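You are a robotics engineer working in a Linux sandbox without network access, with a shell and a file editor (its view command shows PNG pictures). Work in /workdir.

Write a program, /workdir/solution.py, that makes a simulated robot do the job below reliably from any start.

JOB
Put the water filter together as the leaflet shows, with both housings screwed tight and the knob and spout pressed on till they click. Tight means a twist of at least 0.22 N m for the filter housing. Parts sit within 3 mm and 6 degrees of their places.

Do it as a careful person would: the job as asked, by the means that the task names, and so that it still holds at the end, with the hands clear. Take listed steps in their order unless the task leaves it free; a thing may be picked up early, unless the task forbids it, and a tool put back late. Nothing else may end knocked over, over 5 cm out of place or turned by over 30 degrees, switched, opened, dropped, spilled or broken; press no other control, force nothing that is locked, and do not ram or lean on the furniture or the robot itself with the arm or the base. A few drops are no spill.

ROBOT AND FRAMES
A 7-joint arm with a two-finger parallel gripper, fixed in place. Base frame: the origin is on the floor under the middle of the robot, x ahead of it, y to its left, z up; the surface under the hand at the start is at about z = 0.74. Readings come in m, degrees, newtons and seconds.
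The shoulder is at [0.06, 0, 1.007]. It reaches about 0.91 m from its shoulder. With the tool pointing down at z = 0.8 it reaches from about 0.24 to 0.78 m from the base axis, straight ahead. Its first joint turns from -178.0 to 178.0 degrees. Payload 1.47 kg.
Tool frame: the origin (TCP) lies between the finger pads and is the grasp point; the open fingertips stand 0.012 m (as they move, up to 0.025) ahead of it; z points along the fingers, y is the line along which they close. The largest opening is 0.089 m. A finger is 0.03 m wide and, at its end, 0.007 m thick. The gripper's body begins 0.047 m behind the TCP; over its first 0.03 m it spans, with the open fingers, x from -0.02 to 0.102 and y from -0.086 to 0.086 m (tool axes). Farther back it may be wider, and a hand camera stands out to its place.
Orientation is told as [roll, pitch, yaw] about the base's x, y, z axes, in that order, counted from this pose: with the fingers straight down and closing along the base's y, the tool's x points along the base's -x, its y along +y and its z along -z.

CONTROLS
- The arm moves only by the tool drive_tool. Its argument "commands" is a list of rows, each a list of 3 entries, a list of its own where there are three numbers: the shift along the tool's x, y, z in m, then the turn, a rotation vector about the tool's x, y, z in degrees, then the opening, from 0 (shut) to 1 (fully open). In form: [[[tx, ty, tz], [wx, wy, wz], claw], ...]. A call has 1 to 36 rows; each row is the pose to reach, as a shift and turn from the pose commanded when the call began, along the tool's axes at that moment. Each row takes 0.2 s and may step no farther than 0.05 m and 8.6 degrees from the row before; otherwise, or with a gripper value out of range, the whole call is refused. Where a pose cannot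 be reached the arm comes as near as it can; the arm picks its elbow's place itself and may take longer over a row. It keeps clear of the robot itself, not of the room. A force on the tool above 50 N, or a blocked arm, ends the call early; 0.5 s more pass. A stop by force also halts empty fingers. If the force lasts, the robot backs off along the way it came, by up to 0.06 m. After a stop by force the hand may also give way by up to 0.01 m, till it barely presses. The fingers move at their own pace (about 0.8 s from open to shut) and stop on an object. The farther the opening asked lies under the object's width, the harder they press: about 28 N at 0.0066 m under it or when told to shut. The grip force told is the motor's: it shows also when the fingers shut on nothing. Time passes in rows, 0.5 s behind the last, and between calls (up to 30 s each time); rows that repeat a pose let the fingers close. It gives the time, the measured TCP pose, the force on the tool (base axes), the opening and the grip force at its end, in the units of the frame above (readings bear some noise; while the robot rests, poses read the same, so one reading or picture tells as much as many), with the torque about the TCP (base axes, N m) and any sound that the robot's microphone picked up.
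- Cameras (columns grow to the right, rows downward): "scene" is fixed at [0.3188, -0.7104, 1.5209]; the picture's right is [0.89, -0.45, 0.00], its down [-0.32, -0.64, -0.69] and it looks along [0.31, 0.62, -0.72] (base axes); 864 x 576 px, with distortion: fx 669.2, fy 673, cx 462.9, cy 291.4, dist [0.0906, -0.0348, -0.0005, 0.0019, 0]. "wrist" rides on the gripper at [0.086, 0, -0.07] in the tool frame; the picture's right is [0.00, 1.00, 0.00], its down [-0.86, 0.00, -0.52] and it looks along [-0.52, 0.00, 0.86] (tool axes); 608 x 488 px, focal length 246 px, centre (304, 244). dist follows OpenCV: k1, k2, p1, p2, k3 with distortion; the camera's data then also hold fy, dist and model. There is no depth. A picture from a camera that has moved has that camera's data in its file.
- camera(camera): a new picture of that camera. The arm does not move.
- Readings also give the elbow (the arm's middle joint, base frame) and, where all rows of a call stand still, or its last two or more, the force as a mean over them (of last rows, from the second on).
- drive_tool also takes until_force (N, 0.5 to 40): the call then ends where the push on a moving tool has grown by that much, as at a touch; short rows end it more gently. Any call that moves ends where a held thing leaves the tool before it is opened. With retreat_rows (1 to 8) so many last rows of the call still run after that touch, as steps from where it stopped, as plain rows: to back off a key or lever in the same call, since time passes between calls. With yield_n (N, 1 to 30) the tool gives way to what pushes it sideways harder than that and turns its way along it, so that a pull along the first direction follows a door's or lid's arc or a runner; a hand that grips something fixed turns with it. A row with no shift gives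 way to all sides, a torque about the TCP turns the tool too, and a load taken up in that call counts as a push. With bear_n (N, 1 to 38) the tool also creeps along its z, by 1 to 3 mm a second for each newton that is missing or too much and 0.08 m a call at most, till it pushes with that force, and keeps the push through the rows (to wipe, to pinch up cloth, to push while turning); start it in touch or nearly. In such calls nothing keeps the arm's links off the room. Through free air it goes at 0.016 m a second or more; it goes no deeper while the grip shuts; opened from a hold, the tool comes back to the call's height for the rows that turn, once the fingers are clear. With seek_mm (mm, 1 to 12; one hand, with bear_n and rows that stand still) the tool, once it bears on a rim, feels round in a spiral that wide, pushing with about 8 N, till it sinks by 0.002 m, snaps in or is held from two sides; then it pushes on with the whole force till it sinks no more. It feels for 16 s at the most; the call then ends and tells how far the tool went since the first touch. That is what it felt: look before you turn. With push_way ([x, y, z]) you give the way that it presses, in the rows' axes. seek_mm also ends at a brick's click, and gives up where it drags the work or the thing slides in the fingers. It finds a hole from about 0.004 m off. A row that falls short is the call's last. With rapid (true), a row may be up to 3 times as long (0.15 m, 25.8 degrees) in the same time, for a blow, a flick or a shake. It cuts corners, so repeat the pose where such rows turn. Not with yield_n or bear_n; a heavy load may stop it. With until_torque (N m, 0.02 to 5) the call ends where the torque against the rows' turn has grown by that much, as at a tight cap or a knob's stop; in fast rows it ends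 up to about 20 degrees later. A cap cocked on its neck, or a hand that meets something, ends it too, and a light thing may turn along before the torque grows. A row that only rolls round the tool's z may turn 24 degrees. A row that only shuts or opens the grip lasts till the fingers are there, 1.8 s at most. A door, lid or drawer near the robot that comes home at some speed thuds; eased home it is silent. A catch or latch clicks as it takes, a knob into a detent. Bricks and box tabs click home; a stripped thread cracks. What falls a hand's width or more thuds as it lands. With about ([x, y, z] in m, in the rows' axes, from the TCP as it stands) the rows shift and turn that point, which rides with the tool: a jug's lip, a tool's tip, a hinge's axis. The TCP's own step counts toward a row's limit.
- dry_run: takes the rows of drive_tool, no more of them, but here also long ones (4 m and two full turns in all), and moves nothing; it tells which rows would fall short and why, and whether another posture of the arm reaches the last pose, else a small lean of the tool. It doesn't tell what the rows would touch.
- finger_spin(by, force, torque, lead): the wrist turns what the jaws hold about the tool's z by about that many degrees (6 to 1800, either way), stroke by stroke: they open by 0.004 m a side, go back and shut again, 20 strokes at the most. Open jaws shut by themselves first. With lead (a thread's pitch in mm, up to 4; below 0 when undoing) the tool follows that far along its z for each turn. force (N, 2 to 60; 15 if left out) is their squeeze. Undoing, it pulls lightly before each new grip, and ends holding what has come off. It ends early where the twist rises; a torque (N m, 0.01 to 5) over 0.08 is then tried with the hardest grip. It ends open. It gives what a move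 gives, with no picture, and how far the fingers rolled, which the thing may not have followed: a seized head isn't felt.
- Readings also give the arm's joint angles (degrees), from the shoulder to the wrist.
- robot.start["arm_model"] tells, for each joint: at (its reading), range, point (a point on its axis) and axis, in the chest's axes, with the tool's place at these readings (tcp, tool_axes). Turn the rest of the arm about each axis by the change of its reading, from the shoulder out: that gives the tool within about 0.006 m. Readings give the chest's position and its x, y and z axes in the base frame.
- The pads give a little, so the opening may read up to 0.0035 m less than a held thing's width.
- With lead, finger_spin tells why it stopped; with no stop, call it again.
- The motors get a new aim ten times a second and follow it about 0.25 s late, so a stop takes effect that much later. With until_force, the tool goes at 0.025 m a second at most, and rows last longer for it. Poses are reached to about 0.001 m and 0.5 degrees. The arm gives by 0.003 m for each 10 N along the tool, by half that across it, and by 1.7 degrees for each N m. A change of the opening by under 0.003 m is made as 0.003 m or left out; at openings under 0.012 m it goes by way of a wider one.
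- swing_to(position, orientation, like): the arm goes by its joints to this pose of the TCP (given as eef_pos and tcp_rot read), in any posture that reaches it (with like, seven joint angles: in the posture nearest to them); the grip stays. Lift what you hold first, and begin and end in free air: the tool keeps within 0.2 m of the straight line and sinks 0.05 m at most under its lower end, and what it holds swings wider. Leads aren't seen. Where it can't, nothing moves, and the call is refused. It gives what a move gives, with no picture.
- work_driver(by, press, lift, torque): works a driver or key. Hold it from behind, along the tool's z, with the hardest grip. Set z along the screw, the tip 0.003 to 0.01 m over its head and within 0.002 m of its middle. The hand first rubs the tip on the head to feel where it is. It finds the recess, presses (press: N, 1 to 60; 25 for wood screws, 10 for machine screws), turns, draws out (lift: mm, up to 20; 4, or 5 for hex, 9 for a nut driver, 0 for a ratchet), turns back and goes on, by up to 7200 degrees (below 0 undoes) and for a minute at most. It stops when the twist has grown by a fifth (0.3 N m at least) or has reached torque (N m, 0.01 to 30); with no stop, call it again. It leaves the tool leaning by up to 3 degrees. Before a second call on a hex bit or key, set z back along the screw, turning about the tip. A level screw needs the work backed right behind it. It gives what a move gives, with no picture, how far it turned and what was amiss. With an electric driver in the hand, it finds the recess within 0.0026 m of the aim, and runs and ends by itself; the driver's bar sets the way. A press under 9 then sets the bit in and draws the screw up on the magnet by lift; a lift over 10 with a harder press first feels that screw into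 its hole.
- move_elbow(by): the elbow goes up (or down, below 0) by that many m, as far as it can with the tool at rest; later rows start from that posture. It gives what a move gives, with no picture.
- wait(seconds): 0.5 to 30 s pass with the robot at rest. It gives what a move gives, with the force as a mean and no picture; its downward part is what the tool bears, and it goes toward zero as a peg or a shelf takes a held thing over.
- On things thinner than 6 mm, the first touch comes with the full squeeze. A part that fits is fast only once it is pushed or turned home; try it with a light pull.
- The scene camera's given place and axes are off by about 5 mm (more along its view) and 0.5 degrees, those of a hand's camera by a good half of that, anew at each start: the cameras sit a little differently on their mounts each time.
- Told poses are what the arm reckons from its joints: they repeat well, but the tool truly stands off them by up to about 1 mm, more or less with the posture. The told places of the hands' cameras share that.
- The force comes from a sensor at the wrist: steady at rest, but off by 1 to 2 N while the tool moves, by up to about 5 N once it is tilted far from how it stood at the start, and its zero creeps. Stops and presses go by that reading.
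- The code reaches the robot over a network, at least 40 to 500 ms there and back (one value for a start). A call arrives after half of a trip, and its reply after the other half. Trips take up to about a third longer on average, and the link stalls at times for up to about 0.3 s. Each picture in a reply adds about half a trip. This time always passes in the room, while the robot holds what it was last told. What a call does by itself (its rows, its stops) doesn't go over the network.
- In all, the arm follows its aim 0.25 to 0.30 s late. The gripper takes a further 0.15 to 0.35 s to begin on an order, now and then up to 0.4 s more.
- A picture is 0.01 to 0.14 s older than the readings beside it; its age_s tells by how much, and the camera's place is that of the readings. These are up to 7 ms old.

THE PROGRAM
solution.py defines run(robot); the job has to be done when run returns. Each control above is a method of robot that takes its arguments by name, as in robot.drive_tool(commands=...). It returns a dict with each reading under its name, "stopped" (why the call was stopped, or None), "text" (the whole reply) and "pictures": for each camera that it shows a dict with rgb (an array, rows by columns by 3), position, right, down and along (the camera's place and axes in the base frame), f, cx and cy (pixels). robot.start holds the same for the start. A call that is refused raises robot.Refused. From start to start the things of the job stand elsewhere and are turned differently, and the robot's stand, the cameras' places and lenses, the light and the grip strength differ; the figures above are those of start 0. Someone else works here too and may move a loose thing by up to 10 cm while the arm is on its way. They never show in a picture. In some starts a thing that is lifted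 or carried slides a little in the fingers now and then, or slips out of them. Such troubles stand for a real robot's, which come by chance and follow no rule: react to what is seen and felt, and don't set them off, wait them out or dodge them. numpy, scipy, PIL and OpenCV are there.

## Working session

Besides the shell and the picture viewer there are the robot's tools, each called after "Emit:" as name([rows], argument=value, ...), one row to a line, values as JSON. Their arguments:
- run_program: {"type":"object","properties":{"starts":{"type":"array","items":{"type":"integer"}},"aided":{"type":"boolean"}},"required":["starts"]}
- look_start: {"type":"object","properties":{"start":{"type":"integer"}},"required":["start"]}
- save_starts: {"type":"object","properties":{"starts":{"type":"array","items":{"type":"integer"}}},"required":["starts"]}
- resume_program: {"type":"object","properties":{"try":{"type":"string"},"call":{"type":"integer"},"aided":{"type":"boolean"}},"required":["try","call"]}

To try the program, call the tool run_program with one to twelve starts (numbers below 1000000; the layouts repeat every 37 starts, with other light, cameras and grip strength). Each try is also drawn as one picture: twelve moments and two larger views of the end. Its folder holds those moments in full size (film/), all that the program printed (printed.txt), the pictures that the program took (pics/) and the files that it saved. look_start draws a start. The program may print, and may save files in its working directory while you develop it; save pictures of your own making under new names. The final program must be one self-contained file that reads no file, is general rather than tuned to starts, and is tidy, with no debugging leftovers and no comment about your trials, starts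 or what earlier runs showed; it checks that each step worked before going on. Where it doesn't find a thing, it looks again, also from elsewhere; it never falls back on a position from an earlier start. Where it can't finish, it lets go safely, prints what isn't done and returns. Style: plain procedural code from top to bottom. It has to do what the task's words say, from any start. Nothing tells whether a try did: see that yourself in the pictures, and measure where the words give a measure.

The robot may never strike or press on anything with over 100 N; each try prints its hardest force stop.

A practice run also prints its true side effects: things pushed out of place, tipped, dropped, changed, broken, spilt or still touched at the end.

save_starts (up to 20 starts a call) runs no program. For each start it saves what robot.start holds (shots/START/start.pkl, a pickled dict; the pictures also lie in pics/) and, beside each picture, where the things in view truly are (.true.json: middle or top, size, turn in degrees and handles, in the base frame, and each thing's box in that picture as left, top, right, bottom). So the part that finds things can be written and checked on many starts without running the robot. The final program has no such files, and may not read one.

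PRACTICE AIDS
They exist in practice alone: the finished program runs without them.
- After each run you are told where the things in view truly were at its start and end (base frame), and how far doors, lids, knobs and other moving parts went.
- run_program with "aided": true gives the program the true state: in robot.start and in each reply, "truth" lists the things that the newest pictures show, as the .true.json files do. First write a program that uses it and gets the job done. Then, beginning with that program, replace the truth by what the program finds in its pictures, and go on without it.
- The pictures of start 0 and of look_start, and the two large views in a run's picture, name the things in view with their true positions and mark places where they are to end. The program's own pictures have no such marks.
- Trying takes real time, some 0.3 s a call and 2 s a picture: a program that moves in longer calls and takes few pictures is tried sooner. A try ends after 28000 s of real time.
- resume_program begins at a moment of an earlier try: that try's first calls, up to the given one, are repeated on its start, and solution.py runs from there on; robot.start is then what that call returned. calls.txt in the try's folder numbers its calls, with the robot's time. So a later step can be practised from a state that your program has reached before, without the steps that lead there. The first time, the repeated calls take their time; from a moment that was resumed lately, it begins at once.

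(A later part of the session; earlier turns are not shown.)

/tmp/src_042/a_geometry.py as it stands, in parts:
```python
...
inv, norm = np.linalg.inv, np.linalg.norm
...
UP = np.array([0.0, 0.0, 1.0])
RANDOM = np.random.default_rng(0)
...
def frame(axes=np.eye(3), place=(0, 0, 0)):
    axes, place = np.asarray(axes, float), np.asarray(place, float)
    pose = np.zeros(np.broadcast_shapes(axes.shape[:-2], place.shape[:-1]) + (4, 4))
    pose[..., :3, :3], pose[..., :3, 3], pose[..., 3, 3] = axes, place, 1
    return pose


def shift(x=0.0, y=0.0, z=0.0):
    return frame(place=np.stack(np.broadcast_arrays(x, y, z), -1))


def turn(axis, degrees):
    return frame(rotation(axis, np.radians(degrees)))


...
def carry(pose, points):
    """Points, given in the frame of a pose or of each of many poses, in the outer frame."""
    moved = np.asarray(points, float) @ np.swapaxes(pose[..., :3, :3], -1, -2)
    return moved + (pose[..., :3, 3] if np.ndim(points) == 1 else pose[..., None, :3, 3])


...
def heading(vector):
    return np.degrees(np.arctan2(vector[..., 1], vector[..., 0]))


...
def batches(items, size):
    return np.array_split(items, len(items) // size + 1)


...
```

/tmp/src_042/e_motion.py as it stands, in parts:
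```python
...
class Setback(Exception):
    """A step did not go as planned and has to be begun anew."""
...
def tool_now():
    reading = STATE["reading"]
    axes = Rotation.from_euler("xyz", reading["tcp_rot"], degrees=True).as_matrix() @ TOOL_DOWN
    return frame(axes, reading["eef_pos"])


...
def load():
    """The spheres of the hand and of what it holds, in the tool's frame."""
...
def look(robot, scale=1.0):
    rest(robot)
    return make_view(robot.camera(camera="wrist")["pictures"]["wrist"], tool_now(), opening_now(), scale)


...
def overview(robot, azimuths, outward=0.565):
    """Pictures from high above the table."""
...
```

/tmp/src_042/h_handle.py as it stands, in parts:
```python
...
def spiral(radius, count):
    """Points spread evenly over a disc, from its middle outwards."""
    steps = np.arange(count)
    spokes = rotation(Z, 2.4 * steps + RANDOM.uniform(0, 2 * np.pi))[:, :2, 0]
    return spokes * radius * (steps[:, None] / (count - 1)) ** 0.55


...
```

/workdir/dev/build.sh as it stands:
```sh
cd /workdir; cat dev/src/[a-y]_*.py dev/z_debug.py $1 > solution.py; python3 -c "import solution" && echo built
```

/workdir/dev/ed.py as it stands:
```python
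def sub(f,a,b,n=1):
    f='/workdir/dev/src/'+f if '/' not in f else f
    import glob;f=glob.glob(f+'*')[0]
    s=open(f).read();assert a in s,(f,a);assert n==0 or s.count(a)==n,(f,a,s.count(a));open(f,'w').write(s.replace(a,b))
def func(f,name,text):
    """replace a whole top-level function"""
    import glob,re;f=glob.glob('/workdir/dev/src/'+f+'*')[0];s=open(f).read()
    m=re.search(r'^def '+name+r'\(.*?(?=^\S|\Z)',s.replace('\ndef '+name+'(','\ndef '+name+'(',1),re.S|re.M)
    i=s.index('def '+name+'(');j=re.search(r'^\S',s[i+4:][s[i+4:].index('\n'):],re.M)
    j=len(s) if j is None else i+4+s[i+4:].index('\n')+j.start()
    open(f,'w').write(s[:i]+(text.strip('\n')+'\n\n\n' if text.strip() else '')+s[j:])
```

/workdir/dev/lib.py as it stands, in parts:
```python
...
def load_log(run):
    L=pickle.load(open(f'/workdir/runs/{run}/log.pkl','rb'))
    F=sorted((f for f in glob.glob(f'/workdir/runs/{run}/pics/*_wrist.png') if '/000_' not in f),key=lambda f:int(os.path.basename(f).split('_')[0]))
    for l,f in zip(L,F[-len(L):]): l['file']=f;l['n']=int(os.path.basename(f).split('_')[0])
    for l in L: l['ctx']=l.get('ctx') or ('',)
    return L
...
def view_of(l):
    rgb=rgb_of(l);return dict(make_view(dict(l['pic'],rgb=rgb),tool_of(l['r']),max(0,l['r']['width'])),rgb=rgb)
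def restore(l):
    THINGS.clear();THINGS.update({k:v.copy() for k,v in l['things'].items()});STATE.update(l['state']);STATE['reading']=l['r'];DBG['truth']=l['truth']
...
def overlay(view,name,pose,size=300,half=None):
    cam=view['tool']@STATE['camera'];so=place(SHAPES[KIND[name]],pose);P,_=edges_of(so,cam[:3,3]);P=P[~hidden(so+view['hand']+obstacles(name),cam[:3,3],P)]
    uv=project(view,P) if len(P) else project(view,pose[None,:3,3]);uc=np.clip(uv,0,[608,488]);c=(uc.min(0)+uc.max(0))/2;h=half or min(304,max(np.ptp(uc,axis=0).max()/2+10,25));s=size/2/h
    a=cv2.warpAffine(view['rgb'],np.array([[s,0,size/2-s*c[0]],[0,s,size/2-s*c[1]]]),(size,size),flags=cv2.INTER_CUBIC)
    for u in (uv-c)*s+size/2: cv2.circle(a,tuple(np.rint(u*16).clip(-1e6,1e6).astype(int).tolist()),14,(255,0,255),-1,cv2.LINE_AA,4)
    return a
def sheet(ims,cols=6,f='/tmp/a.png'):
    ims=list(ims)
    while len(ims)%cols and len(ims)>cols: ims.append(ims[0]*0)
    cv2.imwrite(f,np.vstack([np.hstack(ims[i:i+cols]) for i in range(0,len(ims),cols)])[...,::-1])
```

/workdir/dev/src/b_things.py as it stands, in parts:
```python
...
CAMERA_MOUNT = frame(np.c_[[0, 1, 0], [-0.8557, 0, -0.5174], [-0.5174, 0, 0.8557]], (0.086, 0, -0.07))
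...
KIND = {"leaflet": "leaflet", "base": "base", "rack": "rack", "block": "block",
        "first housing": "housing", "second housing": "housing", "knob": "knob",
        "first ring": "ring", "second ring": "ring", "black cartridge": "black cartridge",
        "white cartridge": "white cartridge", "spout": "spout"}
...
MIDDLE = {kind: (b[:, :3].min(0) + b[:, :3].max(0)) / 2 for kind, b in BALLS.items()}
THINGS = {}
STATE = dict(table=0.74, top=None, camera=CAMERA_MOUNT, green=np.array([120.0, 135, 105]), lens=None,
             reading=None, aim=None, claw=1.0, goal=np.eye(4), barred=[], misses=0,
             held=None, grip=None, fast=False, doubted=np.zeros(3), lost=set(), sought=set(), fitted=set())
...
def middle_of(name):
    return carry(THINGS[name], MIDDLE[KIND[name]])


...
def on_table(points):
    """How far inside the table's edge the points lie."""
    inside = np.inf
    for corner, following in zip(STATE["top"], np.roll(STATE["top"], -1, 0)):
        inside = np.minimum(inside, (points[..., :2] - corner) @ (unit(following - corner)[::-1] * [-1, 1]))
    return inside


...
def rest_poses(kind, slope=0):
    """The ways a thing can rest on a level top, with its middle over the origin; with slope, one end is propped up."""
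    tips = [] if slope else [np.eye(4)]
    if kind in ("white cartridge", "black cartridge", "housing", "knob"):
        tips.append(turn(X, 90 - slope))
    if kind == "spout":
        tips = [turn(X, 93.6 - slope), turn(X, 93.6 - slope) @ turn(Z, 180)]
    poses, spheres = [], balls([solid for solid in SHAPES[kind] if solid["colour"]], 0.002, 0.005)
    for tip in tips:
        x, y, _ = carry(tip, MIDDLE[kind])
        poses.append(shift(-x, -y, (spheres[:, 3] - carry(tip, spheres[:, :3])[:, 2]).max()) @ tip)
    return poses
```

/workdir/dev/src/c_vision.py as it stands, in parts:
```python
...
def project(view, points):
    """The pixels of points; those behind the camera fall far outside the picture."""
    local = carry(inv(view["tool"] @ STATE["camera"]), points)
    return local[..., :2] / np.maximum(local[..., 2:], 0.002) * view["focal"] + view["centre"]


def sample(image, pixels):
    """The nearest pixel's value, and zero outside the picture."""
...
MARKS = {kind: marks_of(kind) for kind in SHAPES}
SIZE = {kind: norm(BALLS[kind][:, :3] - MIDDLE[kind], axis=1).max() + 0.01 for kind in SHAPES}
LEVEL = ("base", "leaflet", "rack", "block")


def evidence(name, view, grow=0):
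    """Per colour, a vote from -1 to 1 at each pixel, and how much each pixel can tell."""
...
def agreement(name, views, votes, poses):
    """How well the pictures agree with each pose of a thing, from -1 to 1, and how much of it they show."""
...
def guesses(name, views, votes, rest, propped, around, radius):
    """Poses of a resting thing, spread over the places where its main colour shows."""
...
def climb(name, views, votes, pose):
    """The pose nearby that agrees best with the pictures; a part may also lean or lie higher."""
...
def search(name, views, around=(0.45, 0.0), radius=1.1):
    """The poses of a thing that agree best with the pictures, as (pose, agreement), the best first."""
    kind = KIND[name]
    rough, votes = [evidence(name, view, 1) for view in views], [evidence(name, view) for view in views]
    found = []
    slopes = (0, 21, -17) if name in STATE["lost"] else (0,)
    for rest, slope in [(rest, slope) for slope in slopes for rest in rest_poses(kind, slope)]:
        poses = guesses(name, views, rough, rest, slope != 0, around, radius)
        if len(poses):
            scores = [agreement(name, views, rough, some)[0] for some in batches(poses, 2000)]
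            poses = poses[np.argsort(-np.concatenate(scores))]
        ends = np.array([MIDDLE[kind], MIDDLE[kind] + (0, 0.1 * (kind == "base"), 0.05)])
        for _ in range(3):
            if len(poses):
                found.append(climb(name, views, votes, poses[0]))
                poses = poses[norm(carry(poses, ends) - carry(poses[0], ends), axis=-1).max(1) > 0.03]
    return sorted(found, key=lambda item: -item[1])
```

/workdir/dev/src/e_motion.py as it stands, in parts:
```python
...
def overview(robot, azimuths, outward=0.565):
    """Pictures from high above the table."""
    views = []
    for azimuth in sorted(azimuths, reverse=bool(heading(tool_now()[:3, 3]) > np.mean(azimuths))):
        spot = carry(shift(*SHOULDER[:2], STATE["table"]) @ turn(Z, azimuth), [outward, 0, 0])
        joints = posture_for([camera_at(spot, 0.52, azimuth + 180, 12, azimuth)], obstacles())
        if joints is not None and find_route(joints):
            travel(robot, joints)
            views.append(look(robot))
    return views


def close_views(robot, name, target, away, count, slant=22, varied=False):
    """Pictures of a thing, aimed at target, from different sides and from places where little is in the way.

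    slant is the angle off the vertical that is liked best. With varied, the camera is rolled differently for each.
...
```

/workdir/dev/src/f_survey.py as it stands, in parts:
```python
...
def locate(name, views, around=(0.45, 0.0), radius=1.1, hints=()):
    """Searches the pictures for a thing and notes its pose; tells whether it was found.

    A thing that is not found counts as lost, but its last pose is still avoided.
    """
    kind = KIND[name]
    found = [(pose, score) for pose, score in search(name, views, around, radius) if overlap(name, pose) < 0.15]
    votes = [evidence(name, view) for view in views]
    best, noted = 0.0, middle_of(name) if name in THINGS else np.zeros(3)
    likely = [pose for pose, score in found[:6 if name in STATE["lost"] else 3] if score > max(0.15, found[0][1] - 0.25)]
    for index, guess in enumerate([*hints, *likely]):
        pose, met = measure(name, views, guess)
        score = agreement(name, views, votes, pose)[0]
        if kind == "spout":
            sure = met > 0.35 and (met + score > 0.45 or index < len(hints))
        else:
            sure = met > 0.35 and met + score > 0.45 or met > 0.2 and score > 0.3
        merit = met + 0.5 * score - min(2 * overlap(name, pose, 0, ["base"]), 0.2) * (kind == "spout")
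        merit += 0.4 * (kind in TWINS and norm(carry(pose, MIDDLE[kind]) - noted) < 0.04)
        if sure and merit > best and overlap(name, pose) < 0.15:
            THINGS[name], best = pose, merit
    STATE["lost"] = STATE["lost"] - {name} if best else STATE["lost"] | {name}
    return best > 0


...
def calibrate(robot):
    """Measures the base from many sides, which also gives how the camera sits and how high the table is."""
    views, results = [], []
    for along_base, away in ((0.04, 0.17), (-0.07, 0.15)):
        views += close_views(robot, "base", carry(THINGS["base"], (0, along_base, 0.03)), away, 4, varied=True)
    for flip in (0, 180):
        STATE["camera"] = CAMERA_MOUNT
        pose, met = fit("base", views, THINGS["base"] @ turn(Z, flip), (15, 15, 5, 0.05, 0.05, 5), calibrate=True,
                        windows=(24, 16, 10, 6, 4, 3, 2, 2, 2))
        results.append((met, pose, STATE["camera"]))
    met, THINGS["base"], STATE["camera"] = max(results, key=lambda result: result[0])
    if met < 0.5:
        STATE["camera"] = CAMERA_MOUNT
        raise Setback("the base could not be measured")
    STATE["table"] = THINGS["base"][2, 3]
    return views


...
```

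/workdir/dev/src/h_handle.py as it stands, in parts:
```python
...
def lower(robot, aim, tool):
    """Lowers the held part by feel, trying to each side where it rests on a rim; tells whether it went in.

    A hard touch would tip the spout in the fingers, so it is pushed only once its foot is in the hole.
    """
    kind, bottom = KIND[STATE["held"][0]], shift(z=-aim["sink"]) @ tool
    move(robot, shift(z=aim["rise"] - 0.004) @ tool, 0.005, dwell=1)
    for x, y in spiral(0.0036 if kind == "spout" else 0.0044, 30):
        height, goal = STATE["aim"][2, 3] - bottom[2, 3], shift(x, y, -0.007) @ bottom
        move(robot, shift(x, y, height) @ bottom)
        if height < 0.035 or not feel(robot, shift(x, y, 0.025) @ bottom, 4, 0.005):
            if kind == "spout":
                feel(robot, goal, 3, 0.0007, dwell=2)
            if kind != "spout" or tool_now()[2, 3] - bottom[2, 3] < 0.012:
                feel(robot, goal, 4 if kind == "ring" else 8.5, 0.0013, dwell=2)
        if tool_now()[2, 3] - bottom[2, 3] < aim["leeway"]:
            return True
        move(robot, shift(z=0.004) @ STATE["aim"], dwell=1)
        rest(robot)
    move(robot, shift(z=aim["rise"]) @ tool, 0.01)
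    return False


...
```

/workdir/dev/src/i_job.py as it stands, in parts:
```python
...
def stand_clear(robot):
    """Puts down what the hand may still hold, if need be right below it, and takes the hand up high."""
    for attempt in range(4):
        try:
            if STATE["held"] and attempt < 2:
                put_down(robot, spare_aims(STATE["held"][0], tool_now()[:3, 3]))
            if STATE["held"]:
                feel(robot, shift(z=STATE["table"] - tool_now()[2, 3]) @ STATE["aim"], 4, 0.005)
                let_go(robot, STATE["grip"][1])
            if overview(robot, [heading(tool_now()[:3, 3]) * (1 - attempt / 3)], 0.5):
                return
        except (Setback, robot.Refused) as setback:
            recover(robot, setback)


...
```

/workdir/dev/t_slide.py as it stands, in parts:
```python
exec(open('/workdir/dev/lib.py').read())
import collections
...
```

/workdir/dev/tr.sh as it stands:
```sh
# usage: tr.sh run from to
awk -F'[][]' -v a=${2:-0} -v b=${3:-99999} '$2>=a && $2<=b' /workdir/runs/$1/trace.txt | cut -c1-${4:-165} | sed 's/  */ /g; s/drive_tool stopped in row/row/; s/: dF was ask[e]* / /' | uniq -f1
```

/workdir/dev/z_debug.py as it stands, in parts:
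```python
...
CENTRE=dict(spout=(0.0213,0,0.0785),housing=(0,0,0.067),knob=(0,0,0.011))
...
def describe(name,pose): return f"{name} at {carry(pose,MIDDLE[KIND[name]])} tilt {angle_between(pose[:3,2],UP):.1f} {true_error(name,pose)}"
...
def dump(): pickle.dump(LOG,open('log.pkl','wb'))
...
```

View /tmp/a.png

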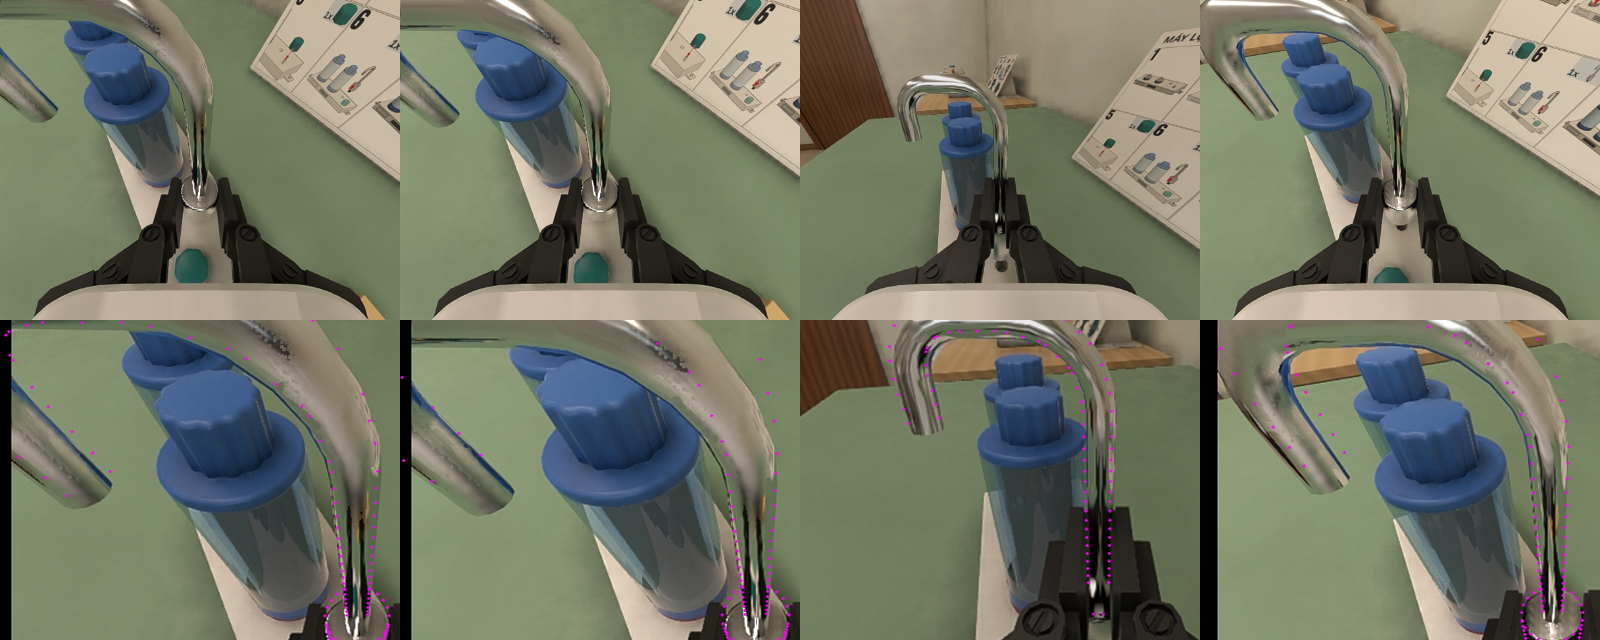

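```bash
cd /workdir; cat > /tmp/e1.py <<'E'
exec(open('/workdir/dev/ed.py').read())
sub('h_','for x, y in spiral(0.0036 if kind == "spout" else 0.0044, 30):','for x, y in spiral(0.0058, 72) if kind == "spout" else spiral(0.0044, 30):')
sub('e_','''            views.append(look(robot))
    return views


def close_views''','''            views.append(look(robot))
    if not views:
        raise Setback("no way to look over the table")
    return views


def close_views''')
sub('i_','''            if overview(robot, [heading(tool_now()[:3, 3]) * (1 - attempt / 3)], 0.5):
                return
''','''            overview(robot, [heading(tool_now()[:3, 3]) * (1 - attempt / 3)], 0.5)
            return
''')
sub('f_','''    for flip in (0, 180):
        STATE["camera"] = CAMERA_MOUNT
''','''    if len(views) < 4:
        raise Setback("no way to look at the base")
    for flip in (0, 180):
        STATE["camera"] = CAMERA_MOUNT
''')
sub('f_','''    likely = [pose for pose, score in found[:6 if name in STATE["lost"] else 3] if score > max(0.15, found[0][1] - 0.25)]
''','''    found = found[:6 if name in STATE["lost"] else 3]
    likely = [pose for pose, score in found if score > max(0.15, found[0][1] - 0.25)]
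''')
E
python3 /tmp/e1.py; awk 'length>120{print FILENAME": "FNR}' dev/src/*.py; bash dev/build.sh; python3 -m pyflakes --version 2>&1 | head -1
```

```text
built
python3.13: No module named pyflakes
```

Emit:
run_program(starts=[100,101,102,103,104,105,106,107,108,109,110], aided=false)

```text
start 100: the program ran to its end; ended at 1233 s after 581 calls; force stops 0; side effects: none; picture: runs/043_start100/film.png
truly, at the start (base frame, m): sealing ring middle [0.589, -0.296, 0.754], turned -91.0 degrees; white filter cartridge middle [0.55, 0.065, 0.787], turned -97.0 degrees; sealing ring middle [0.59, -0.385, 0.754], turned -90.0 degrees; black filter cartridge middle [0.508, 0.208, 0.787], turned 80.0 degrees; filter housing middle [0.655, 0.173, 0.768], turned 105.0 degrees; filter housing middle [0.673, 0.338, 0.768], turned 31.0 degrees; spout middle [0.717, -0.266, 0.751], turned -66.0 degrees; tap knob middle [0.498, -0.069, 0.751], turned 52.0 degrees
truly, at the end (base frame, m): sealing ring middle [0.64, 0.042, 0.77], turned -93.0 degrees; white filter cartridge middle [0.641, 0.042, 0.83], turned -92.0 degrees; sealing ring middle [0.639, -0.046, 0.77], turned -91.0 degrees; black filter cartridge middle [0.641, -0.045, 0.83], turned 89.0 degrees; filter housing middle [0.64, 0.042, 0.839], turned 113.0 degrees; filter housing middle [0.64, -0.046, 0.839], turned -122.0 degrees; spout middle [0.637, -0.116, 0.831], turned -89.0 degrees; tap knob middle [0.622, -0.16, 0.779], turned 47.0 degrees
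trying again: stopped in row 8: the held thing left the tool; the commanded pose is now the measured one
the filter is put together
cpu 118 pics 91

start 101: the program ran to its end; ended at 1095 s after 513 calls; force stops 0; side effects: none; picture: runs/043_start101/film.png
truly, at the start (base frame, m): sealing ring middle [0.54, -0.195, 0.754], turned -90.0 degrees; white filter cartridge middle [0.614, 0.315, 0.787], turned 122.0 degrees; sealing ring middle [0.54, -0.285, 0.754], turned -90.0 degrees; black filter cartridge middle [0.365, 0.166, 0.787], turned 109.0 degrees; filter housing middle [0.727, 0.129, 0.768], turned 37.0 degrees; filter housing middle [0.517, 0.463, 0.768], turned -4.0 degrees; spout middle [0.652, -0.248, 0.751], turned 175.0 degrees; tap knob middle [0.693, -0.067, 0.751], turned 152.0 degrees
truly, at the end (base frame, m): sealing ring middle [0.59, 0.142, 0.77], turned -83.0 degrees; white filter cartridge middle [0.591, 0.143, 0.83], turned 122.0 degrees; sealing ring middle [0.59, 0.054, 0.77], turned -92.0 degrees; black filter cartridge middle [0.591, 0.054, 0.83], turned 59.0 degrees; filter housing middle [0.59, 0.142, 0.839], turned 107.0 degrees; filter housing middle [0.59, 0.054, 0.839], turned -89.0 degrees; spout middle [0.587, -0.016, 0.831], turned -90.0 degrees; tap knob middle [0.572, -0.06, 0.779], turned 148.0 degrees
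the filter is put together
cpu 100 pics 79

start 102: the program ran to its end; ended at 1073 s after 489 calls; force stops 0; side effects: none; picture: runs/043_start102/film.png
truly, at the start (base frame, m): sealing ring middle [0.54, -0.395, 0.754], turned -90.0 degrees; white filter cartridge middle [0.678, -0.202, 0.787], turned 107.0 degrees; sealing ring middle [0.54, -0.485, 0.754], turned -89.0 degrees; black filter cartridge middle [0.518, -0.045, 0.787], turned -118.0 degrees; filter housing middle [0.697, 0.063, 0.768], turned 118.0 degrees; filter housing middle [0.624, 0.276, 0.768], turned -35.0 degrees; spout middle [0.455, -0.195, 0.751], turned -77.0 degrees; tap knob middle [0.698, -0.278, 0.751], turned -103.0 degrees
truly, at the end (base frame, m): sealing ring middle [0.59, -0.058, 0.77], turned -89.0 degrees; white filter cartridge middle [0.59, -0.057, 0.83], turned 112.0 degrees; sealing ring middle [0.59, -0.146, 0.77], turned -92.0 degrees; black filter cartridge middle [0.591, -0.146, 0.83], turned -123.0 degrees; filter housing middle [0.59, -0.058, 0.839], turned 93.0 degrees; filter housing middle [0.59, -0.146, 0.839], turned -103.0 degrees; spout middle [0.587, -0.216, 0.831], turned -90.0 degrees; tap knob middle [0.572, -0.26, 0.779], turned -97.0 degrees
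the filter is put together
cpu 100 pics 79

start 103: the program ran to its end; ended at 738 s after 559 calls; force stops 0; side effects: none; picture: runs/043_start103/film.png
truly, at the start (base frame, m): sealing ring middle [0.541, -0.198, 0.754], turned -87.0 degrees; white filter cartridge middle [0.693, 0.144, 0.787], turned 131.0 degrees; sealing ring middle [0.54, -0.285, 0.754], turned -90.0 degrees; black filter cartridge middle [0.494, 0.126, 0.787], turned 56.0 degrees; filter housing middle [0.494, 0.276, 0.768], turned 133.0 degrees; filter housing middle [0.643, 0.341, 0.768], turned -63.0 degrees; spout middle [0.657, 0.008, 0.75], turned 153.0 degrees; tap knob middle [0.514, -0.066, 0.751], turned -160.0 degrees
truly, at the end (base frame, m): sealing ring middle [0.579, -0.108, 0.758], turned -58.0 degrees; white filter cartridge middle [0.693, 0.144, 0.787], turned 131.0 degrees; sealing ring middle [0.54, -0.285, 0.754], turned -90.0 degrees; black filter cartridge middle [0.494, 0.126, 0.787], turned 56.0 degrees; filter housing middle [0.494, 0.276, 0.768], turned 133.0 degrees; filter housing middle [0.643, 0.341, 0.768], turned -63.0 degrees; spout middle [0.657, 0.008, 0.75], turned 153.0 degrees; tap knob middle [0.514, -0.066, 0.751], turned -160.0 degrees
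trying again: stopped in row 8: the held thing left the tool; the commanded pose is now the measured one
trying again: the second ring could not be measured
trying again: the second ring could not be measured
trying again: the second ring could not be measured
not done: outer ring, inner ring, white cartridge, black cartridge, outer housing, inner housing, knob, spout
cpu 117 pics 167

start 104: the program ran to its end; ended at 995 s after 482 calls; force stops 0; side effects: none; picture: runs/043_start104/film.png
truly, at the start (base frame, m): sealing ring middle [0.541, -0.152, 0.754], turned -88.0 degrees; white filter cartridge middle [0.719, 0.163, 0.787], turned -157.0 degrees; sealing ring middle [0.54, -0.235, 0.754], turned -90.0 degrees; black filter cartridge middle [0.538, 0.49, 0.787], turned 158.0 degrees; filter housing middle [0.463, 0.352, 0.768], turned -85.0 degrees; filter housing middle [0.796, 0.451, 0.768], turned -22.0 degrees; spout middle [0.691, -0.252, 0.751], turned 129.0 degrees; tap knob middle [0.503, 0.12, 0.751], turned 24.0 degrees
truly, at the end (base frame, m): sealing ring middle [0.59, 0.192, 0.77], turned -86.0 degrees; white filter cartridge middle [0.591, 0.192, 0.83], turned -151.0 degrees; sealing ring middle [0.59, 0.104, 0.77], turned -88.0 degrees; black filter cartridge middle [0.591, 0.104, 0.83], turned 151.0 degrees; filter housing middle [0.59, 0.192, 0.839], turned 177.0 degrees; filter housing middle [0.59, 0.104, 0.839], turned -89.0 degrees; spout middle [0.587, 0.034, 0.831], turned -90.0 degrees; tap knob middle [0.572, -0.01, 0.779], turned 30.0 degrees
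the filter is put together
cpu 90 pics 79

start 105: the program ran to its end; ended at 980 s after 487 calls; force stops 0; side effects: none; picture: runs/043_start105/film.png
truly, at the start (base frame, m): sealing ring middle [0.54, -0.145, 0.754], turned -90.0 degrees; white filter cartridge middle [0.508, 0.131, 0.787], turned 123.0 degrees; sealing ring middle [0.54, -0.235, 0.754], turned -90.0 degrees; black filter cartridge middle [0.581, 0.51, 0.787], turned -96.0 degrees; filter housing middle [0.433, 0.234, 0.768], turned 150.0 degrees; filter housing middle [0.689, 0.205, 0.768], turned -80.0 degrees; spout middle [0.758, -0.029, 0.751], turned -24.0 degrees; tap knob middle [0.683, -0.197, 0.751], turned 85.0 degrees
truly, at the end (base frame, m): sealing ring middle [0.59, 0.192, 0.77], turned -90.0 degrees; white filter cartridge middle [0.591, 0.192, 0.83], turned 119.0 degrees; sealing ring middle [0.59, 0.104, 0.77], turned -85.0 degrees; black filter cartridge middle [0.591, 0.103, 0.83], turned -90.0 degrees; filter housing middle [0.59, 0.104, 0.839], turned -87.0 degrees; filter housing middle [0.59, 0.192, 0.839], turned 122.0 degrees; spout middle [0.587, 0.034, 0.831], turned -90.0 degrees; tap knob middle [0.572, -0.01, 0.779], turned 91.0 degrees
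the filter is put together
cpu 99 pics 79

start 106: the program ran to its end; ended at 1195 s after 525 calls; force stops 0; side effects: none; picture: runs/043_start106/film.png
truly, at the start (base frame, m): sealing ring middle [0.54, -0.245, 0.754], turned -90.0 degrees; white filter cartridge middle [0.747, 0.053, 0.787], turned -72.0 degrees; sealing ring middle [0.54, -0.335, 0.754], turned -90.0 degrees; black filter cartridge middle [0.433, 0.098, 0.787], turned -88.0 degrees; filter housing middle [0.682, -0.055, 0.768], turned 72.0 degrees; filter housing middle [0.577, 0.225, 0.768], turned -37.0 degrees; spout middle [0.699, -0.304, 0.751], turned 72.0 degrees; tap knob middle [0.571, -0.431, 0.751], turned 17.0 degrees
truly, at the end (base frame, m): sealing ring middle [0.59, 0.092, 0.77], turned -82.0 degrees; white filter cartridge middle [0.591, 0.092, 0.83], turned -72.0 degrees; sealing ring middle [0.59, 0.004, 0.77], turned -88.0 degrees; black filter cartridge middle [0.591, 0.004, 0.83], turned -83.0 degrees; filter housing middle [0.59, 0.004, 0.839], turned -95.0 degrees; filter housing middle [0.59, 0.092, 0.839], turned 104.0 degrees; spout middle [0.587, -0.066, 0.831], turned -91.0 degrees; tap knob middle [0.572, -0.11, 0.779], turned 12.0 degrees
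the filter is put together
cpu 107 pics 88

start 107: the program ran to its end; ended at 1151 s after 511 calls; force stops 0; side effects: none; picture: runs/043_start107/film.png
truly, at the start (base frame, m): sealing ring middle [0.32, -0.516, 0.754], turned -134.0 degrees; white filter cartridge middle [0.711, -0.447, 0.787], turned 9.0 degrees; sealing ring middle [0.251, -0.583, 0.754], turned -135.0 degrees; black filter cartridge middle [0.441, -0.14, 0.787], turned -22.0 degrees; filter housing middle [0.505, -0.278, 0.768], turned 171.0 degrees; filter housing middle [0.743, -0.276, 0.768], turned 70.0 degrees; spout middle [0.581, -0.423, 0.75], turned 96.0 degrees; tap knob middle [0.497, -0.707, 0.751], turned -136.0 degrees
truly, at the end (base frame, m): sealing ring middle [0.589, -0.317, 0.77], turned -130.0 degrees; white filter cartridge middle [0.588, -0.317, 0.83], turned 10.0 degrees; sealing ring middle [0.525, -0.379, 0.77], turned -142.0 degrees; black filter cartridge middle [0.526, -0.38, 0.83], turned -17.0 degrees; filter housing middle [0.588, -0.317, 0.839], turned 106.0 degrees; filter housing middle [0.526, -0.379, 0.839], turned -161.0 degrees; spout middle [0.474, -0.426, 0.831], turned -135.0 degrees; tap knob middle [0.433, -0.447, 0.779], turned -135.0 degrees
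the filter is put together
cpu 106 pics 81

start 108: the program ran to its end; ended at 1018 s after 490 calls; force stops 0; side effects: none; picture: runs/043_start108/film.png
truly, at the start (base frame, m): sealing ring middle [0.54, -0.106, 0.754], turned -90.0 degrees; white filter cartridge middle [0.564, 0.505, 0.787], turned 67.0 degrees; sealing ring middle [0.54, -0.185, 0.754], turned -90.0 degrees; black filter cartridge middle [0.621, 0.433, 0.787], turned 149.0 degrees; filter housing middle [0.44, 0.465, 0.768], turned 150.0 degrees; filter housing middle [0.736, 0.448, 0.768], turned 85.0 degrees; spout middle [0.714, 0.002, 0.751], turned 24.0 degrees; tap knob middle [0.405, 0.144, 0.751], turned 75.0 degrees
truly, at the end (base frame, m): sealing ring middle [0.59, 0.242, 0.77], turned -85.0 degrees; white filter cartridge middle [0.59, 0.243, 0.83], turned 67.0 degrees; sealing ring middle [0.59, 0.154, 0.77], turned -86.0 degrees; black filter cartridge middle [0.59, 0.155, 0.83], turned 154.0 degrees; filter housing middle [0.59, 0.154, 0.839], turned -92.0 degrees; filter housing middle [0.59, 0.242, 0.839], turned 128.0 degrees; spout middle [0.587, 0.084, 0.831], turned -89.0 degrees; tap knob middle [0.572, 0.04, 0.779], turned 71.0 degrees
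the filter is put together
cpu 96 pics 79

start 109: the program ran to its end; ended at 1005 s after 480 calls; force stops 0; side effects: none; picture: runs/043_start109/film.png
truly, at the start (base frame, m): sealing ring middle [0.54, -0.395, 0.754], turned -90.0 degrees; white filter cartridge middle [0.759, 0.286, 0.787], turned 31.0 degrees; sealing ring middle [0.54, -0.485, 0.754], turned -90.0 degrees; black filter cartridge middle [0.732, -0.011, 0.787], turned 161.0 degrees; filter housing middle [0.581, 0.061, 0.768], turned -42.0 degrees; filter housing middle [0.734, 0.101, 0.768], turned -127.0 degrees; spout middle [0.716, -0.114, 0.751], turned -178.0 degrees; tap knob middle [0.441, -0.25, 0.751], turned 126.0 degrees
truly, at the end (base frame, m): sealing ring middle [0.59, -0.058, 0.77], turned -95.0 degrees; white filter cartridge middle [0.591, -0.058, 0.83], turned 27.0 degrees; sealing ring middle [0.59, -0.146, 0.77], turned -88.0 degrees; black filter cartridge middle [0.591, -0.146, 0.83], turned 155.0 degrees; filter housing middle [0.59, -0.058, 0.839], turned 96.0 degrees; filter housing middle [0.59, -0.146, 0.839], turned -111.0 degrees; spout middle [0.587, -0.216, 0.831], turned -90.0 degrees; tap knob middle [0.572, -0.26, 0.779], turned 127.0 degrees
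the filter is put together
cpu 102 pics 79

start 110: the program ran to its end; ended at 977 s after 501 calls; force stops 0; side effects: none; picture: runs/043_start110/film.png
truly, at the start (base frame, m): sealing ring middle [0.589, -0.195, 0.754], turned -86.0 degrees; white filter cartridge middle [0.571, 0.097, 0.787], turned 80.0 degrees; sealing ring middle [0.589, -0.289, 0.754], turned -91.0 degrees; black filter cartridge middle [0.568, 0.255, 0.787], turned -13.0 degrees; filter housing middle [0.627, 0.525, 0.768], turned 103.0 degrees; filter housing middle [0.688, 0.295, 0.768], turned 144.0 degrees; spout middle [0.738, 0.043, 0.751], turned 138.0 degrees; tap knob middle [0.541, 0.015, 0.751], turned -40.0 degrees
truly, at the end (base frame, m): sealing ring middle [0.64, 0.142, 0.77], turned -91.0 degrees; white filter cartridge middle [0.641, 0.143, 0.83], turned 85.0 degrees; sealing ring middle [0.64, 0.054, 0.77], turned -82.0 degrees; black filter cartridge middle [0.64, 0.054, 0.83], turned -13.0 degrees; filter housing middle [0.64, 0.054, 0.839], turned -86.0 degrees; filter housing middle [0.64, 0.142, 0.839], turned 123.0 degrees; spout middle [0.637, -0.016, 0.831], turned -90.0 degrees; tap knob middle [0.622, -0.06, 0.779], turned -45.0 degrees
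the filter is put together
cpu 98 pics 79
```

```bash
cd /workdir; bash dev/tr.sh 043_start103 0 330 200 | head -50; cat > /tmp/t81.py <<'E'
exec(open('/workdir/dev/lib.py').read())
L=load_log('043_start103');ims=[]
P=np.array([0.579,-0.108,0.758])
for l in L[18:60]:
    restore(l);v=view_of(l);u=project(v,P)
    if l['ctx'][0]=='inspect' and 0<u[0]<608 and 0<u[1]<488 and len(ims)<12:
        s=2.0;a=cv2.warpAffine(v['rgb'],np.array([[s,0,130-s*u[0]],[0,s,130-s*u[1]]]),(260,260),flags=cv2.INTER_CUBIC)
        cv2.putText(a,str(l['call']),(4,16),0,0.5,(255,255,0),1);ims.append(a)
sheet(ims,6)
E
python3 /tmp/t81.py
```

```text
[44] survey 32s missing [] base [0.5897 0.0501 0.7405] 0.0
[55] inspect 1s second ring at [ 0.5411 -0.1984 0.7545] tilt 0.0 
[55] plan second ring seat=True 0s cost 0.54 w 0.011/0.022 lean 0 tcp [ 0. 22.4 27.8465] tilt 0 yz -0.00 xz -0.00 spare 0.203
[64] row 11 z=0.777 F=[-0.5, 0.0, 0.7] w=0.0221
[67] picked met 0.85 w 0.0099 dz -2.2
[69] hold met 0.74/0.81 w 0.0099 d [-0.8 0.1 0.1 -0.2 -0.6 -0. ] 
[69] place seat=True 0s tilt 1 yz -0.00 xz 0.01 spare 0.159
[70] row 8: the held thing left the tool; the commanded pose is z=0.8528 F=[-0.6, -0.2, 0.0] w=0.0
[70] !! trying again: stopped in row 8: the held thing left the tool; the commanded pose is now the measured one
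[73] find_missing second ring ['second ring']
[231] !! trying again: the second ring could not be measured
[233] find_missing second ring ['second ring']
```

View /tmp/a.png

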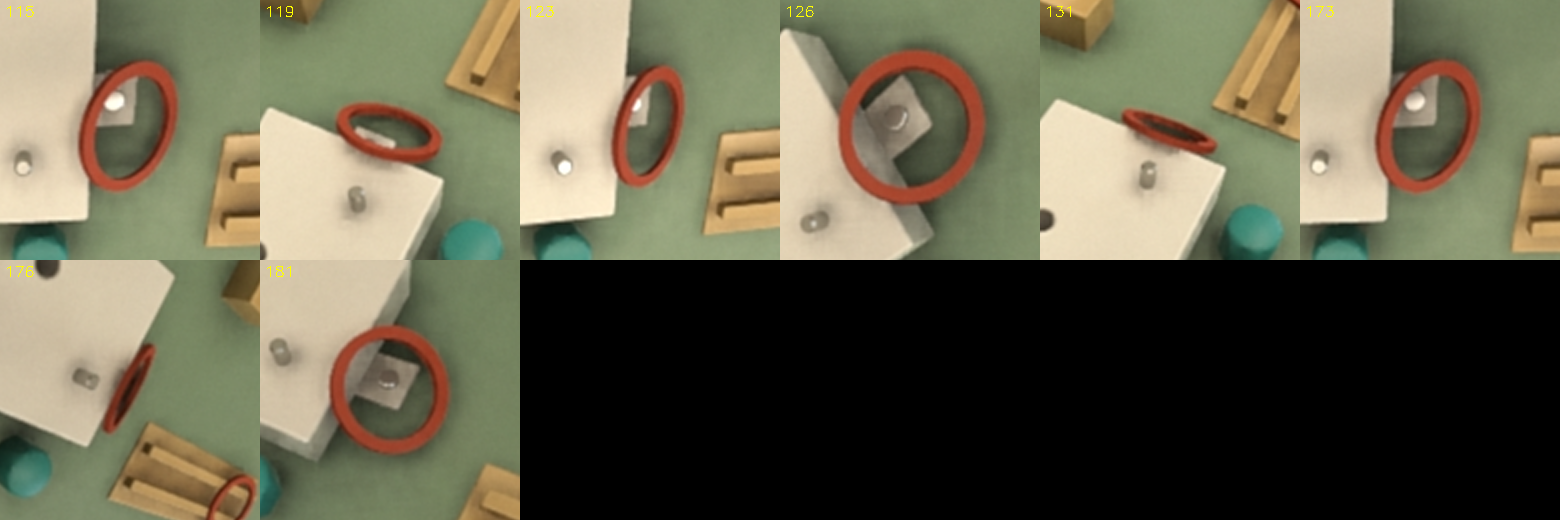

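```bash
cd /workdir; cat dev/drops.py; cat /tmp/t72.py; cat > /tmp/e2.py <<'E'
exec(open('/workdir/dev/ed.py').read())
sub('b_','''    tips = [] if slope else [np.eye(4)]
''','''    tips = [turn(X, slope)] if kind == "ring" or not slope else []
''')
sub('c_','''    slopes = (0, 21, -17) if name in STATE["lost"] else (0,)
''','''    slopes = [0] + (SLOPES.get(kind, [21, -17]) if name in STATE["lost"] else [])
''')
sub('c_','''LEVEL = ("base", "leaflet", "rack", "block")
''','''LEVEL = ("base", "leaflet", "rack", "block")
SLOPES = {"ring": [20, 38, 56, 76], "white cartridge": [20, 42], "black cartridge": [20, 42]}
''')
E
python3 /tmp/e2.py; cat > /tmp/t82.py <<'E'
exec(open('/workdir/dev/lib.py').read())
L=load_log('043_start103');ims=[]
groups=[];
for l in L:
    if l['call']<72 or l['call']>231: continue
    if groups and groups[-1][-1]['ctx']==l['ctx']: groups[-1].append(l)
    else: groups.append([l])
for g in groups:
    restore(g[0]);V=[view_of(l) for l in g][:5];t=time.time()
    n='second ring';STATE['lost'].add(n)
    ok=locate(n,V) if g[0]['ctx'][0]=='find_missing' else locate(n,V[:3],middle_of(n),0.15,[THINGS[n]])
    _print([l['call'] for l in g],g[0]['ctx'],ok,describe(n,THINGS[n]),round(time.time()-t,1))
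    if ok: ims+=[overlay(v,n,THINGS[n],200) for v in V[:3]]
sheet(ims,8)
E
python3 /tmp/t82.py
```

```text
# practice only: lets go of each part once, somewhere on its way
_drive=drive;_rng=np.random.default_rng();DROPPED=set()
def drive(robot,poses,**o):
    n=STATE['held'] and STATE['held'][0]
    if n and n not in DROPPED and sys._getframe(1).f_code.co_name=='travel' and len(poses)>4 and _rng.random()<0.4:
        DROPPED.add(n);k=_rng.integers(1,len(poses)-2);_drive(robot,poses[:k]);STATE['claw']=min(1,(opening_now()+0.012)/FULL_OPENING)
        try: _drive(robot,poses[k:k+4])
        finally: jaws(robot,0)
        raise Setback('(drop) '+n)
    return _drive(robot,poses,**o)
import sys
exec(open('/workdir/dev/lib.py').read())
L=load_log('042_start61')
S=[l for l in L if l['ctx'][:2]==('inspect','spout')]
F=[l for l in L if l['ctx'][0]=='find_missing']
om=measure
def measure(n,v,g):
    p,m=om(n,v,g);VERB and _print('    ',describe(n,g)[9:],'->',describe(n,p)[9:],round(m,2));return p,m
for k,G in enumerate([S[2:4],S[4:7],S[7:10],S[10:13],S[13:15],S[15:18],F[:4],F[4:9],F[9:13]]):
    VERB=0
    restore(G[-1]);V=[view_of(l) for l in G];t0=time.time()
    ok=locate('spout',V,middle_of('spout'),0.15) if k<6 else locate('spout',V)
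    _print(ok,describe('spout',THINGS['spout']),round(time.time()-t0,1))
    if ok and k<3:
        _print('overlap',overlap('spout',THINGS['spout'],0));STATE['barred']=[];n='spout';seat=seat_pose(*STEPS[-1][2:])
        for aim in [seat_aim(n,seat)]+spare_aims(n,carry(THINGS["base"], (-0.2, 0, 0))):
            r=plan_pick(n,aim,obstacles(n));_print(r and f"cost {r['cost']:.2f} w {r['width']:.3f}/{r['opening']:.3f} lean {angle_between(r['grip'][:3,2],-UP):.0f} tcp {r['grip'][:3,3]*1e3} "+tinfo(r['tool']))
restore(L[-1]);_print('seated',overlap('spout',seat,0),overlap('spout',seat@shift(z=0.002),0))
[76, 79, 82, 85, 88, 91, 94, 97, 100, 103, 106, 109, 112] ('find_missing', 'second ring') True second ring at [ 0.5803 -0.1071  0.7576] tilt 35.0  1.2
[115, 119, 123, 126, 131] ('inspect', 'second ring') True second ring at [ 0.5796 -0.1076  0.7578] tilt 35.2  0.6
[134, 137, 140, 143, 146, 149, 152, 155, 158, 161, 164, 167, 170] ('find_missing', 'second ring') True second ring at [ 0.5805 -0.1071  0.7574] tilt 34.5  1.1
[173, 176, 181] ('inspect', 'second ring') True second ring at [ 0.5795 -0.1075  0.7574] tilt 35.1  0.7
[184, 187, 190, 193, 196, 199, 202, 205, 208, 211, 214, 217, 220] ('find_missing', 'second ring') True second ring at [ 0.5802 -0.1067  0.7578] tilt 35.1  1.0
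[223, 226, 231] ('inspect', 'second ring') True second ring at [ 0.5797 -0.1076  0.7578] tilt 34.8  0.5
```

```bash
cd /workdir; ls runs | cut -c1-3 | uniq -c | tr '\n' ' '; du -sh runs; df -h /workdir | tail -1; cat > /tmp/t83.py <<'E'
# collect episodes: groups of views in which a lost part was sought, with truth
exec(open('/workdir/dev/lib.py').read())
out=[]
for d in sorted(glob.glob('/workdir/runs/0*')):
    run=os.path.basename(d)
    if run[:3]<'022': continue
    try: L=load_log(run)
    except Exception as e: continue
    groups=[]
    for l in L:
        if groups and groups[-1][-1]['ctx']==l['ctx'] and l['call']-groups[-1][-1]['call']<9: groups[-1].append(l)
        else: groups.append([l])
    for a,b in zip(groups,groups[1:]):
        if a[0]['ctx'][0]=='find_missing' and b[0]['ctx'][0]=='inspect' and a[0]['ctx'][1]==b[0]['ctx'][1] and len(b)>1:
            n=a[0]['ctx'][1];k=KIND[n].split()[0]
            T=[t for l in a+b[:2] for t in (l['truth'] or []) if k in t['name']]
            if n in a[0]['things'] and (T or run[:3]>='042') and not any(o[0]==run and o[1]==n for o in out): out.append((run,n,a[:4],b[:2],T))
_print(len(out));pickle.dump(out,open('/tmp/lost.pkl','wb'))
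import collections;_print(collections.Counter(KIND[o[1]] for o in out))
E
python3 /tmp/t83.py
```

```text
      1 003       1 004       1 005       1 006       1 007       1 008       1 009       1 010       1 011       1 012       1 013       1 014      12 015       4 016       2 017       6 018       6 019       1 020       1 021       1 022       1 023       8 024       1 025       1 026       1 027       1 028      10 029       3 030      12 031       1 032       1 033       1 034       1 035      10 036      10 037       1 038       1 039       1 040      11 041      11 042      11 043 5.6G	runs
/dev/vda        252G  8.1G   74G  10% /
62
Counter({'ring': 30, 'housing': 15, 'white cartridge': 7, 'spout': 6, 'knob': 2, 'black cartridge': 2})
```

```bash
cd /workdir; cp -r dev/src /tmp/src_043b; cat > /tmp/t84.py <<'E'
exec(open('/workdir/dev/lib.py').read())
D=pickle.load(open('/tmp/lost.pkl','rb'))
ANCHOR=dict(spout=(0, 0, 0.033), ring=(0.025, 0, 0.002), leaflet=(0.015, 0, 0.026))
def tumbled(name, views, votes, around, radius):
    kind=KIND[name]
    pitch=max(0.004, SIZE[kind] / 18)
    steps = np.arange(-radius, radius, pitch)
    grid = np.stack(np.meshgrid(around[0] + steps, around[1] + steps, [STATE["table"]]), -1).reshape(-1, 3)
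    grid = grid[on_table(grid) > 0]
    spots=(grid[:,None]+np.arange(0.002,0.1,pitch)[:,None]*UP).reshape(-1,3)
    fits = sum(sample(vote[MARKS[kind][0][0]], project(view, spots))[:, 0] for view, vote in zip(views, votes))
    w=np.maximum(fits,0).astype(float)**4+1e-12
    spots=RANDOM.choice(spots,30000,p=w/w.sum())
    poses=frame(Rotation.random(30000,random_state=RANDOM).as_matrix(),spots)@shift(*-np.array(ANCHOR.get(kind,MIDDLE[kind])))
    return poses[carry(poses,MIDDLE[kind]+[[0,0,-MIDDLE[kind][2]],[0,0,MIDDLE[kind][2]]])[...,2].min(1)>STATE['table']]
def search(name, views, around=(0.45, 0.0), radius=1.1):
    kind = KIND[name]
    rough, votes = [evidence(name, view, 1) for view in views], [evidence(name, view) for view in views]
    found = []
    slopes = [0] + (SLOPES.get(kind, [21, -17]) if name in STATE["lost"] and 'A' in MODE else [])
    sets=[guesses(name, views, rough, rest, slope != 0, around, radius) for slope in slopes for rest in rest_poses(kind, slope)]
    if 'B' in MODE and name in STATE['lost']: sets.append(tumbled(name,views,rough,around,radius))
    for poses in sets:
        if len(poses):
            scores = [agreement(name, views, rough, some)[0] for some in batches(poses, 2000)]
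            poses = poses[np.argsort(-np.concatenate(scores))]
        ends = np.array([MIDDLE[kind], MIDDLE[kind] + (0, 0.1 * (kind == "base"), 0.05)])
        for _ in range(3):
            if len(poses):
                found.append(climb(name, views, votes, poses[0]))
                poses = poses[norm(carry(poses, ends) - carry(poses[0], ends), axis=-1).max(1) > 0.03]
    return sorted(found, key=lambda item: -item[1])
def err(n,T):
    k=KIND[n].split()[0];m=carry(THINGS[n],CENTRE.get(k,MIDDLE[KIND[n]]))
    if not T: return f'{m.round(3)}'
    t=min(T,key=lambda t:norm(t['centre']-m));return round(norm(t['centre']-m)*1e3)
if __name__=='__main__':
  for run,n,A,B,T in D[int(sys.argv[1])::2]:
    row=[]
    for G,far in ((A,1),(B,0)):
        restore(G[0]);V=[view_of(l) for l in G]
        for MODE in ('','A','B'):
            restore(G[0]);STATE['lost']=set(STATE['lost'])|{n};t0=time.time()
            ok=locate(n,V) if far else locate(n,V,middle_of(n),0.15)
            row.append(err(n,T) if ok else '-')
    if any(not isinstance(r,int) or r>4 for r in row): _print(run,n,row,[t['tilt'] for t in T][:2],flush=True)
E
(python3 /tmp/t84.py 0 > /tmp/o0.txt 2>&1 &  python3 /tmp/t84.py 1 > /tmp/o1.txt 2>&1; wait); cat /tmp/o0.txt /tmp/o1.txt | cut -c1-230
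```

```text
031_start25 second housing [3, 3, 3, 3, 5, 5] [90, 0]
036_start10 first housing ['-', '-', '-', '-', '-', '-'] [90, 0]
036_start24 first ring ['-', '-', 3, 1, 1, 1] [0, 86]
036_start29 second ring [6, 6, 6, 1, 1, 1] [180, 0]
036_start34 first housing [3, 5, 3, 1, 1, 1] [89, 0]
036_start5 second ring [3, '-', 2, '-', '-', 0] [18, 0]
037_start44 second ring [11, 1, 1, 7, 1, 1] [140, 0]
037_start45 second housing [2, 2, 2, 2, 5, 2] [90, 0]
037_start66 spout ['-', '-', '-', '-', '-', '-'] [0, 0]
043_start103 second ring ['-', '[ 0.58  -0.107  0.758]', '[ 0.58  -0.107  0.758]', '-', '[ 0.58  -0.108  0.758]', '[ 0.58  -0.108  0.758]'] []
029_start19 second ring ['-', 1, 1, '-', 1, 1] [130, 0]
029_start23 second housing [4, 4, 5, 1, 1, 1] [0, 90]
036_start18 white cartridge ['-', '-', '-', '-', '-', '-'] [90, 90]
036_start34 second ring ['-', '-', '-', 1, 1, 1] [0, 0]
036_start36 first ring ['-', '-', '-', '-', '-', '-'] [0, 90]
041_start50 second ring [1, '-', 1, '-', '-', 0] [0, 20]
042_start61 spout ['-', '-', '-', '-', 3, '-'] [72, 72]
043_start100 second housing ['[0.684 0.333 0.768]', '[0.684 0.333 0.768]', '[0.684 0.333 0.768]', '[0.683 0.332 0.768]', '[0.683 0.332 0.768]', '[0.683 0.332 0.768]'] []
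043_start106 white cartridge ['[0.592 0.091 0.816]', '[0.592 0.091 0.816]', '[0.592 0.091 0.816]', '[0.604 0.109 0.815]', '[0.604 0.11  0.814]', '[0.599 0.102 0.833]'] []
```

```bash
cd /workdir; cat > /tmp/t85.py <<'E'
exec(open('/workdir/dev/lib.py').read())
D=pickle.load(open('/tmp/lost.pkl','rb'));ims=[]
for run,n,A,B,T in D:
    if run in('036_start10','037_start66','036_start18','036_start36') and n in dict(zip(('036_start10','037_start66','036_start18','036_start36'),('first housing','spout','white cartridge','first ring')))[run]:
        restore(A[0]);_print(run,n,middle_of(n).round(3),{(tuple(t['centre']),t['tilt']) for t in T},[l['call'] for l in A+B])
        P=min(T,key=lambda t:norm(t['centre']-middle_of(n)))['centre']
        for l in A[1:3]+B:
            restore(l);v=view_of(l);a=v['rgb'].copy();u=project(v,np.array(P));cv2.circle(a,tuple(int(x) for x in np.clip(u,-999,999)),30,(255,0,255),1);ims.append(cv2.resize(a,(380,305)))
sheet(ims,4)
E
python3 /tmp/t85.py
```

```text
036_start10 first housing [0.458 0.121 0.768] {((0.69, 0.142, 0.839), 0), ((1.141, 0.597, 0.028), 90)} [403, 406, 409, 412, 442, 445]
036_start18 white cartridge [0.554 0.412 0.816] {((-2.446, -0.008, 0.019), 90)} [258, 261, 264, 267, 271, 276]
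036_start36 first ring [ 0.597 -0.118  0.743] {((0.639, 0.142, 0.77), 0), ((-0.344, -1.749, 0.028), 90)} [127, 130, 133, 136, 167, 172]
037_start66 spout [ 0.586 -0.003  0.831] {((0.59, -0.005, 0.832), 0)} [415, 418, 421, 424, 427, 431]
```

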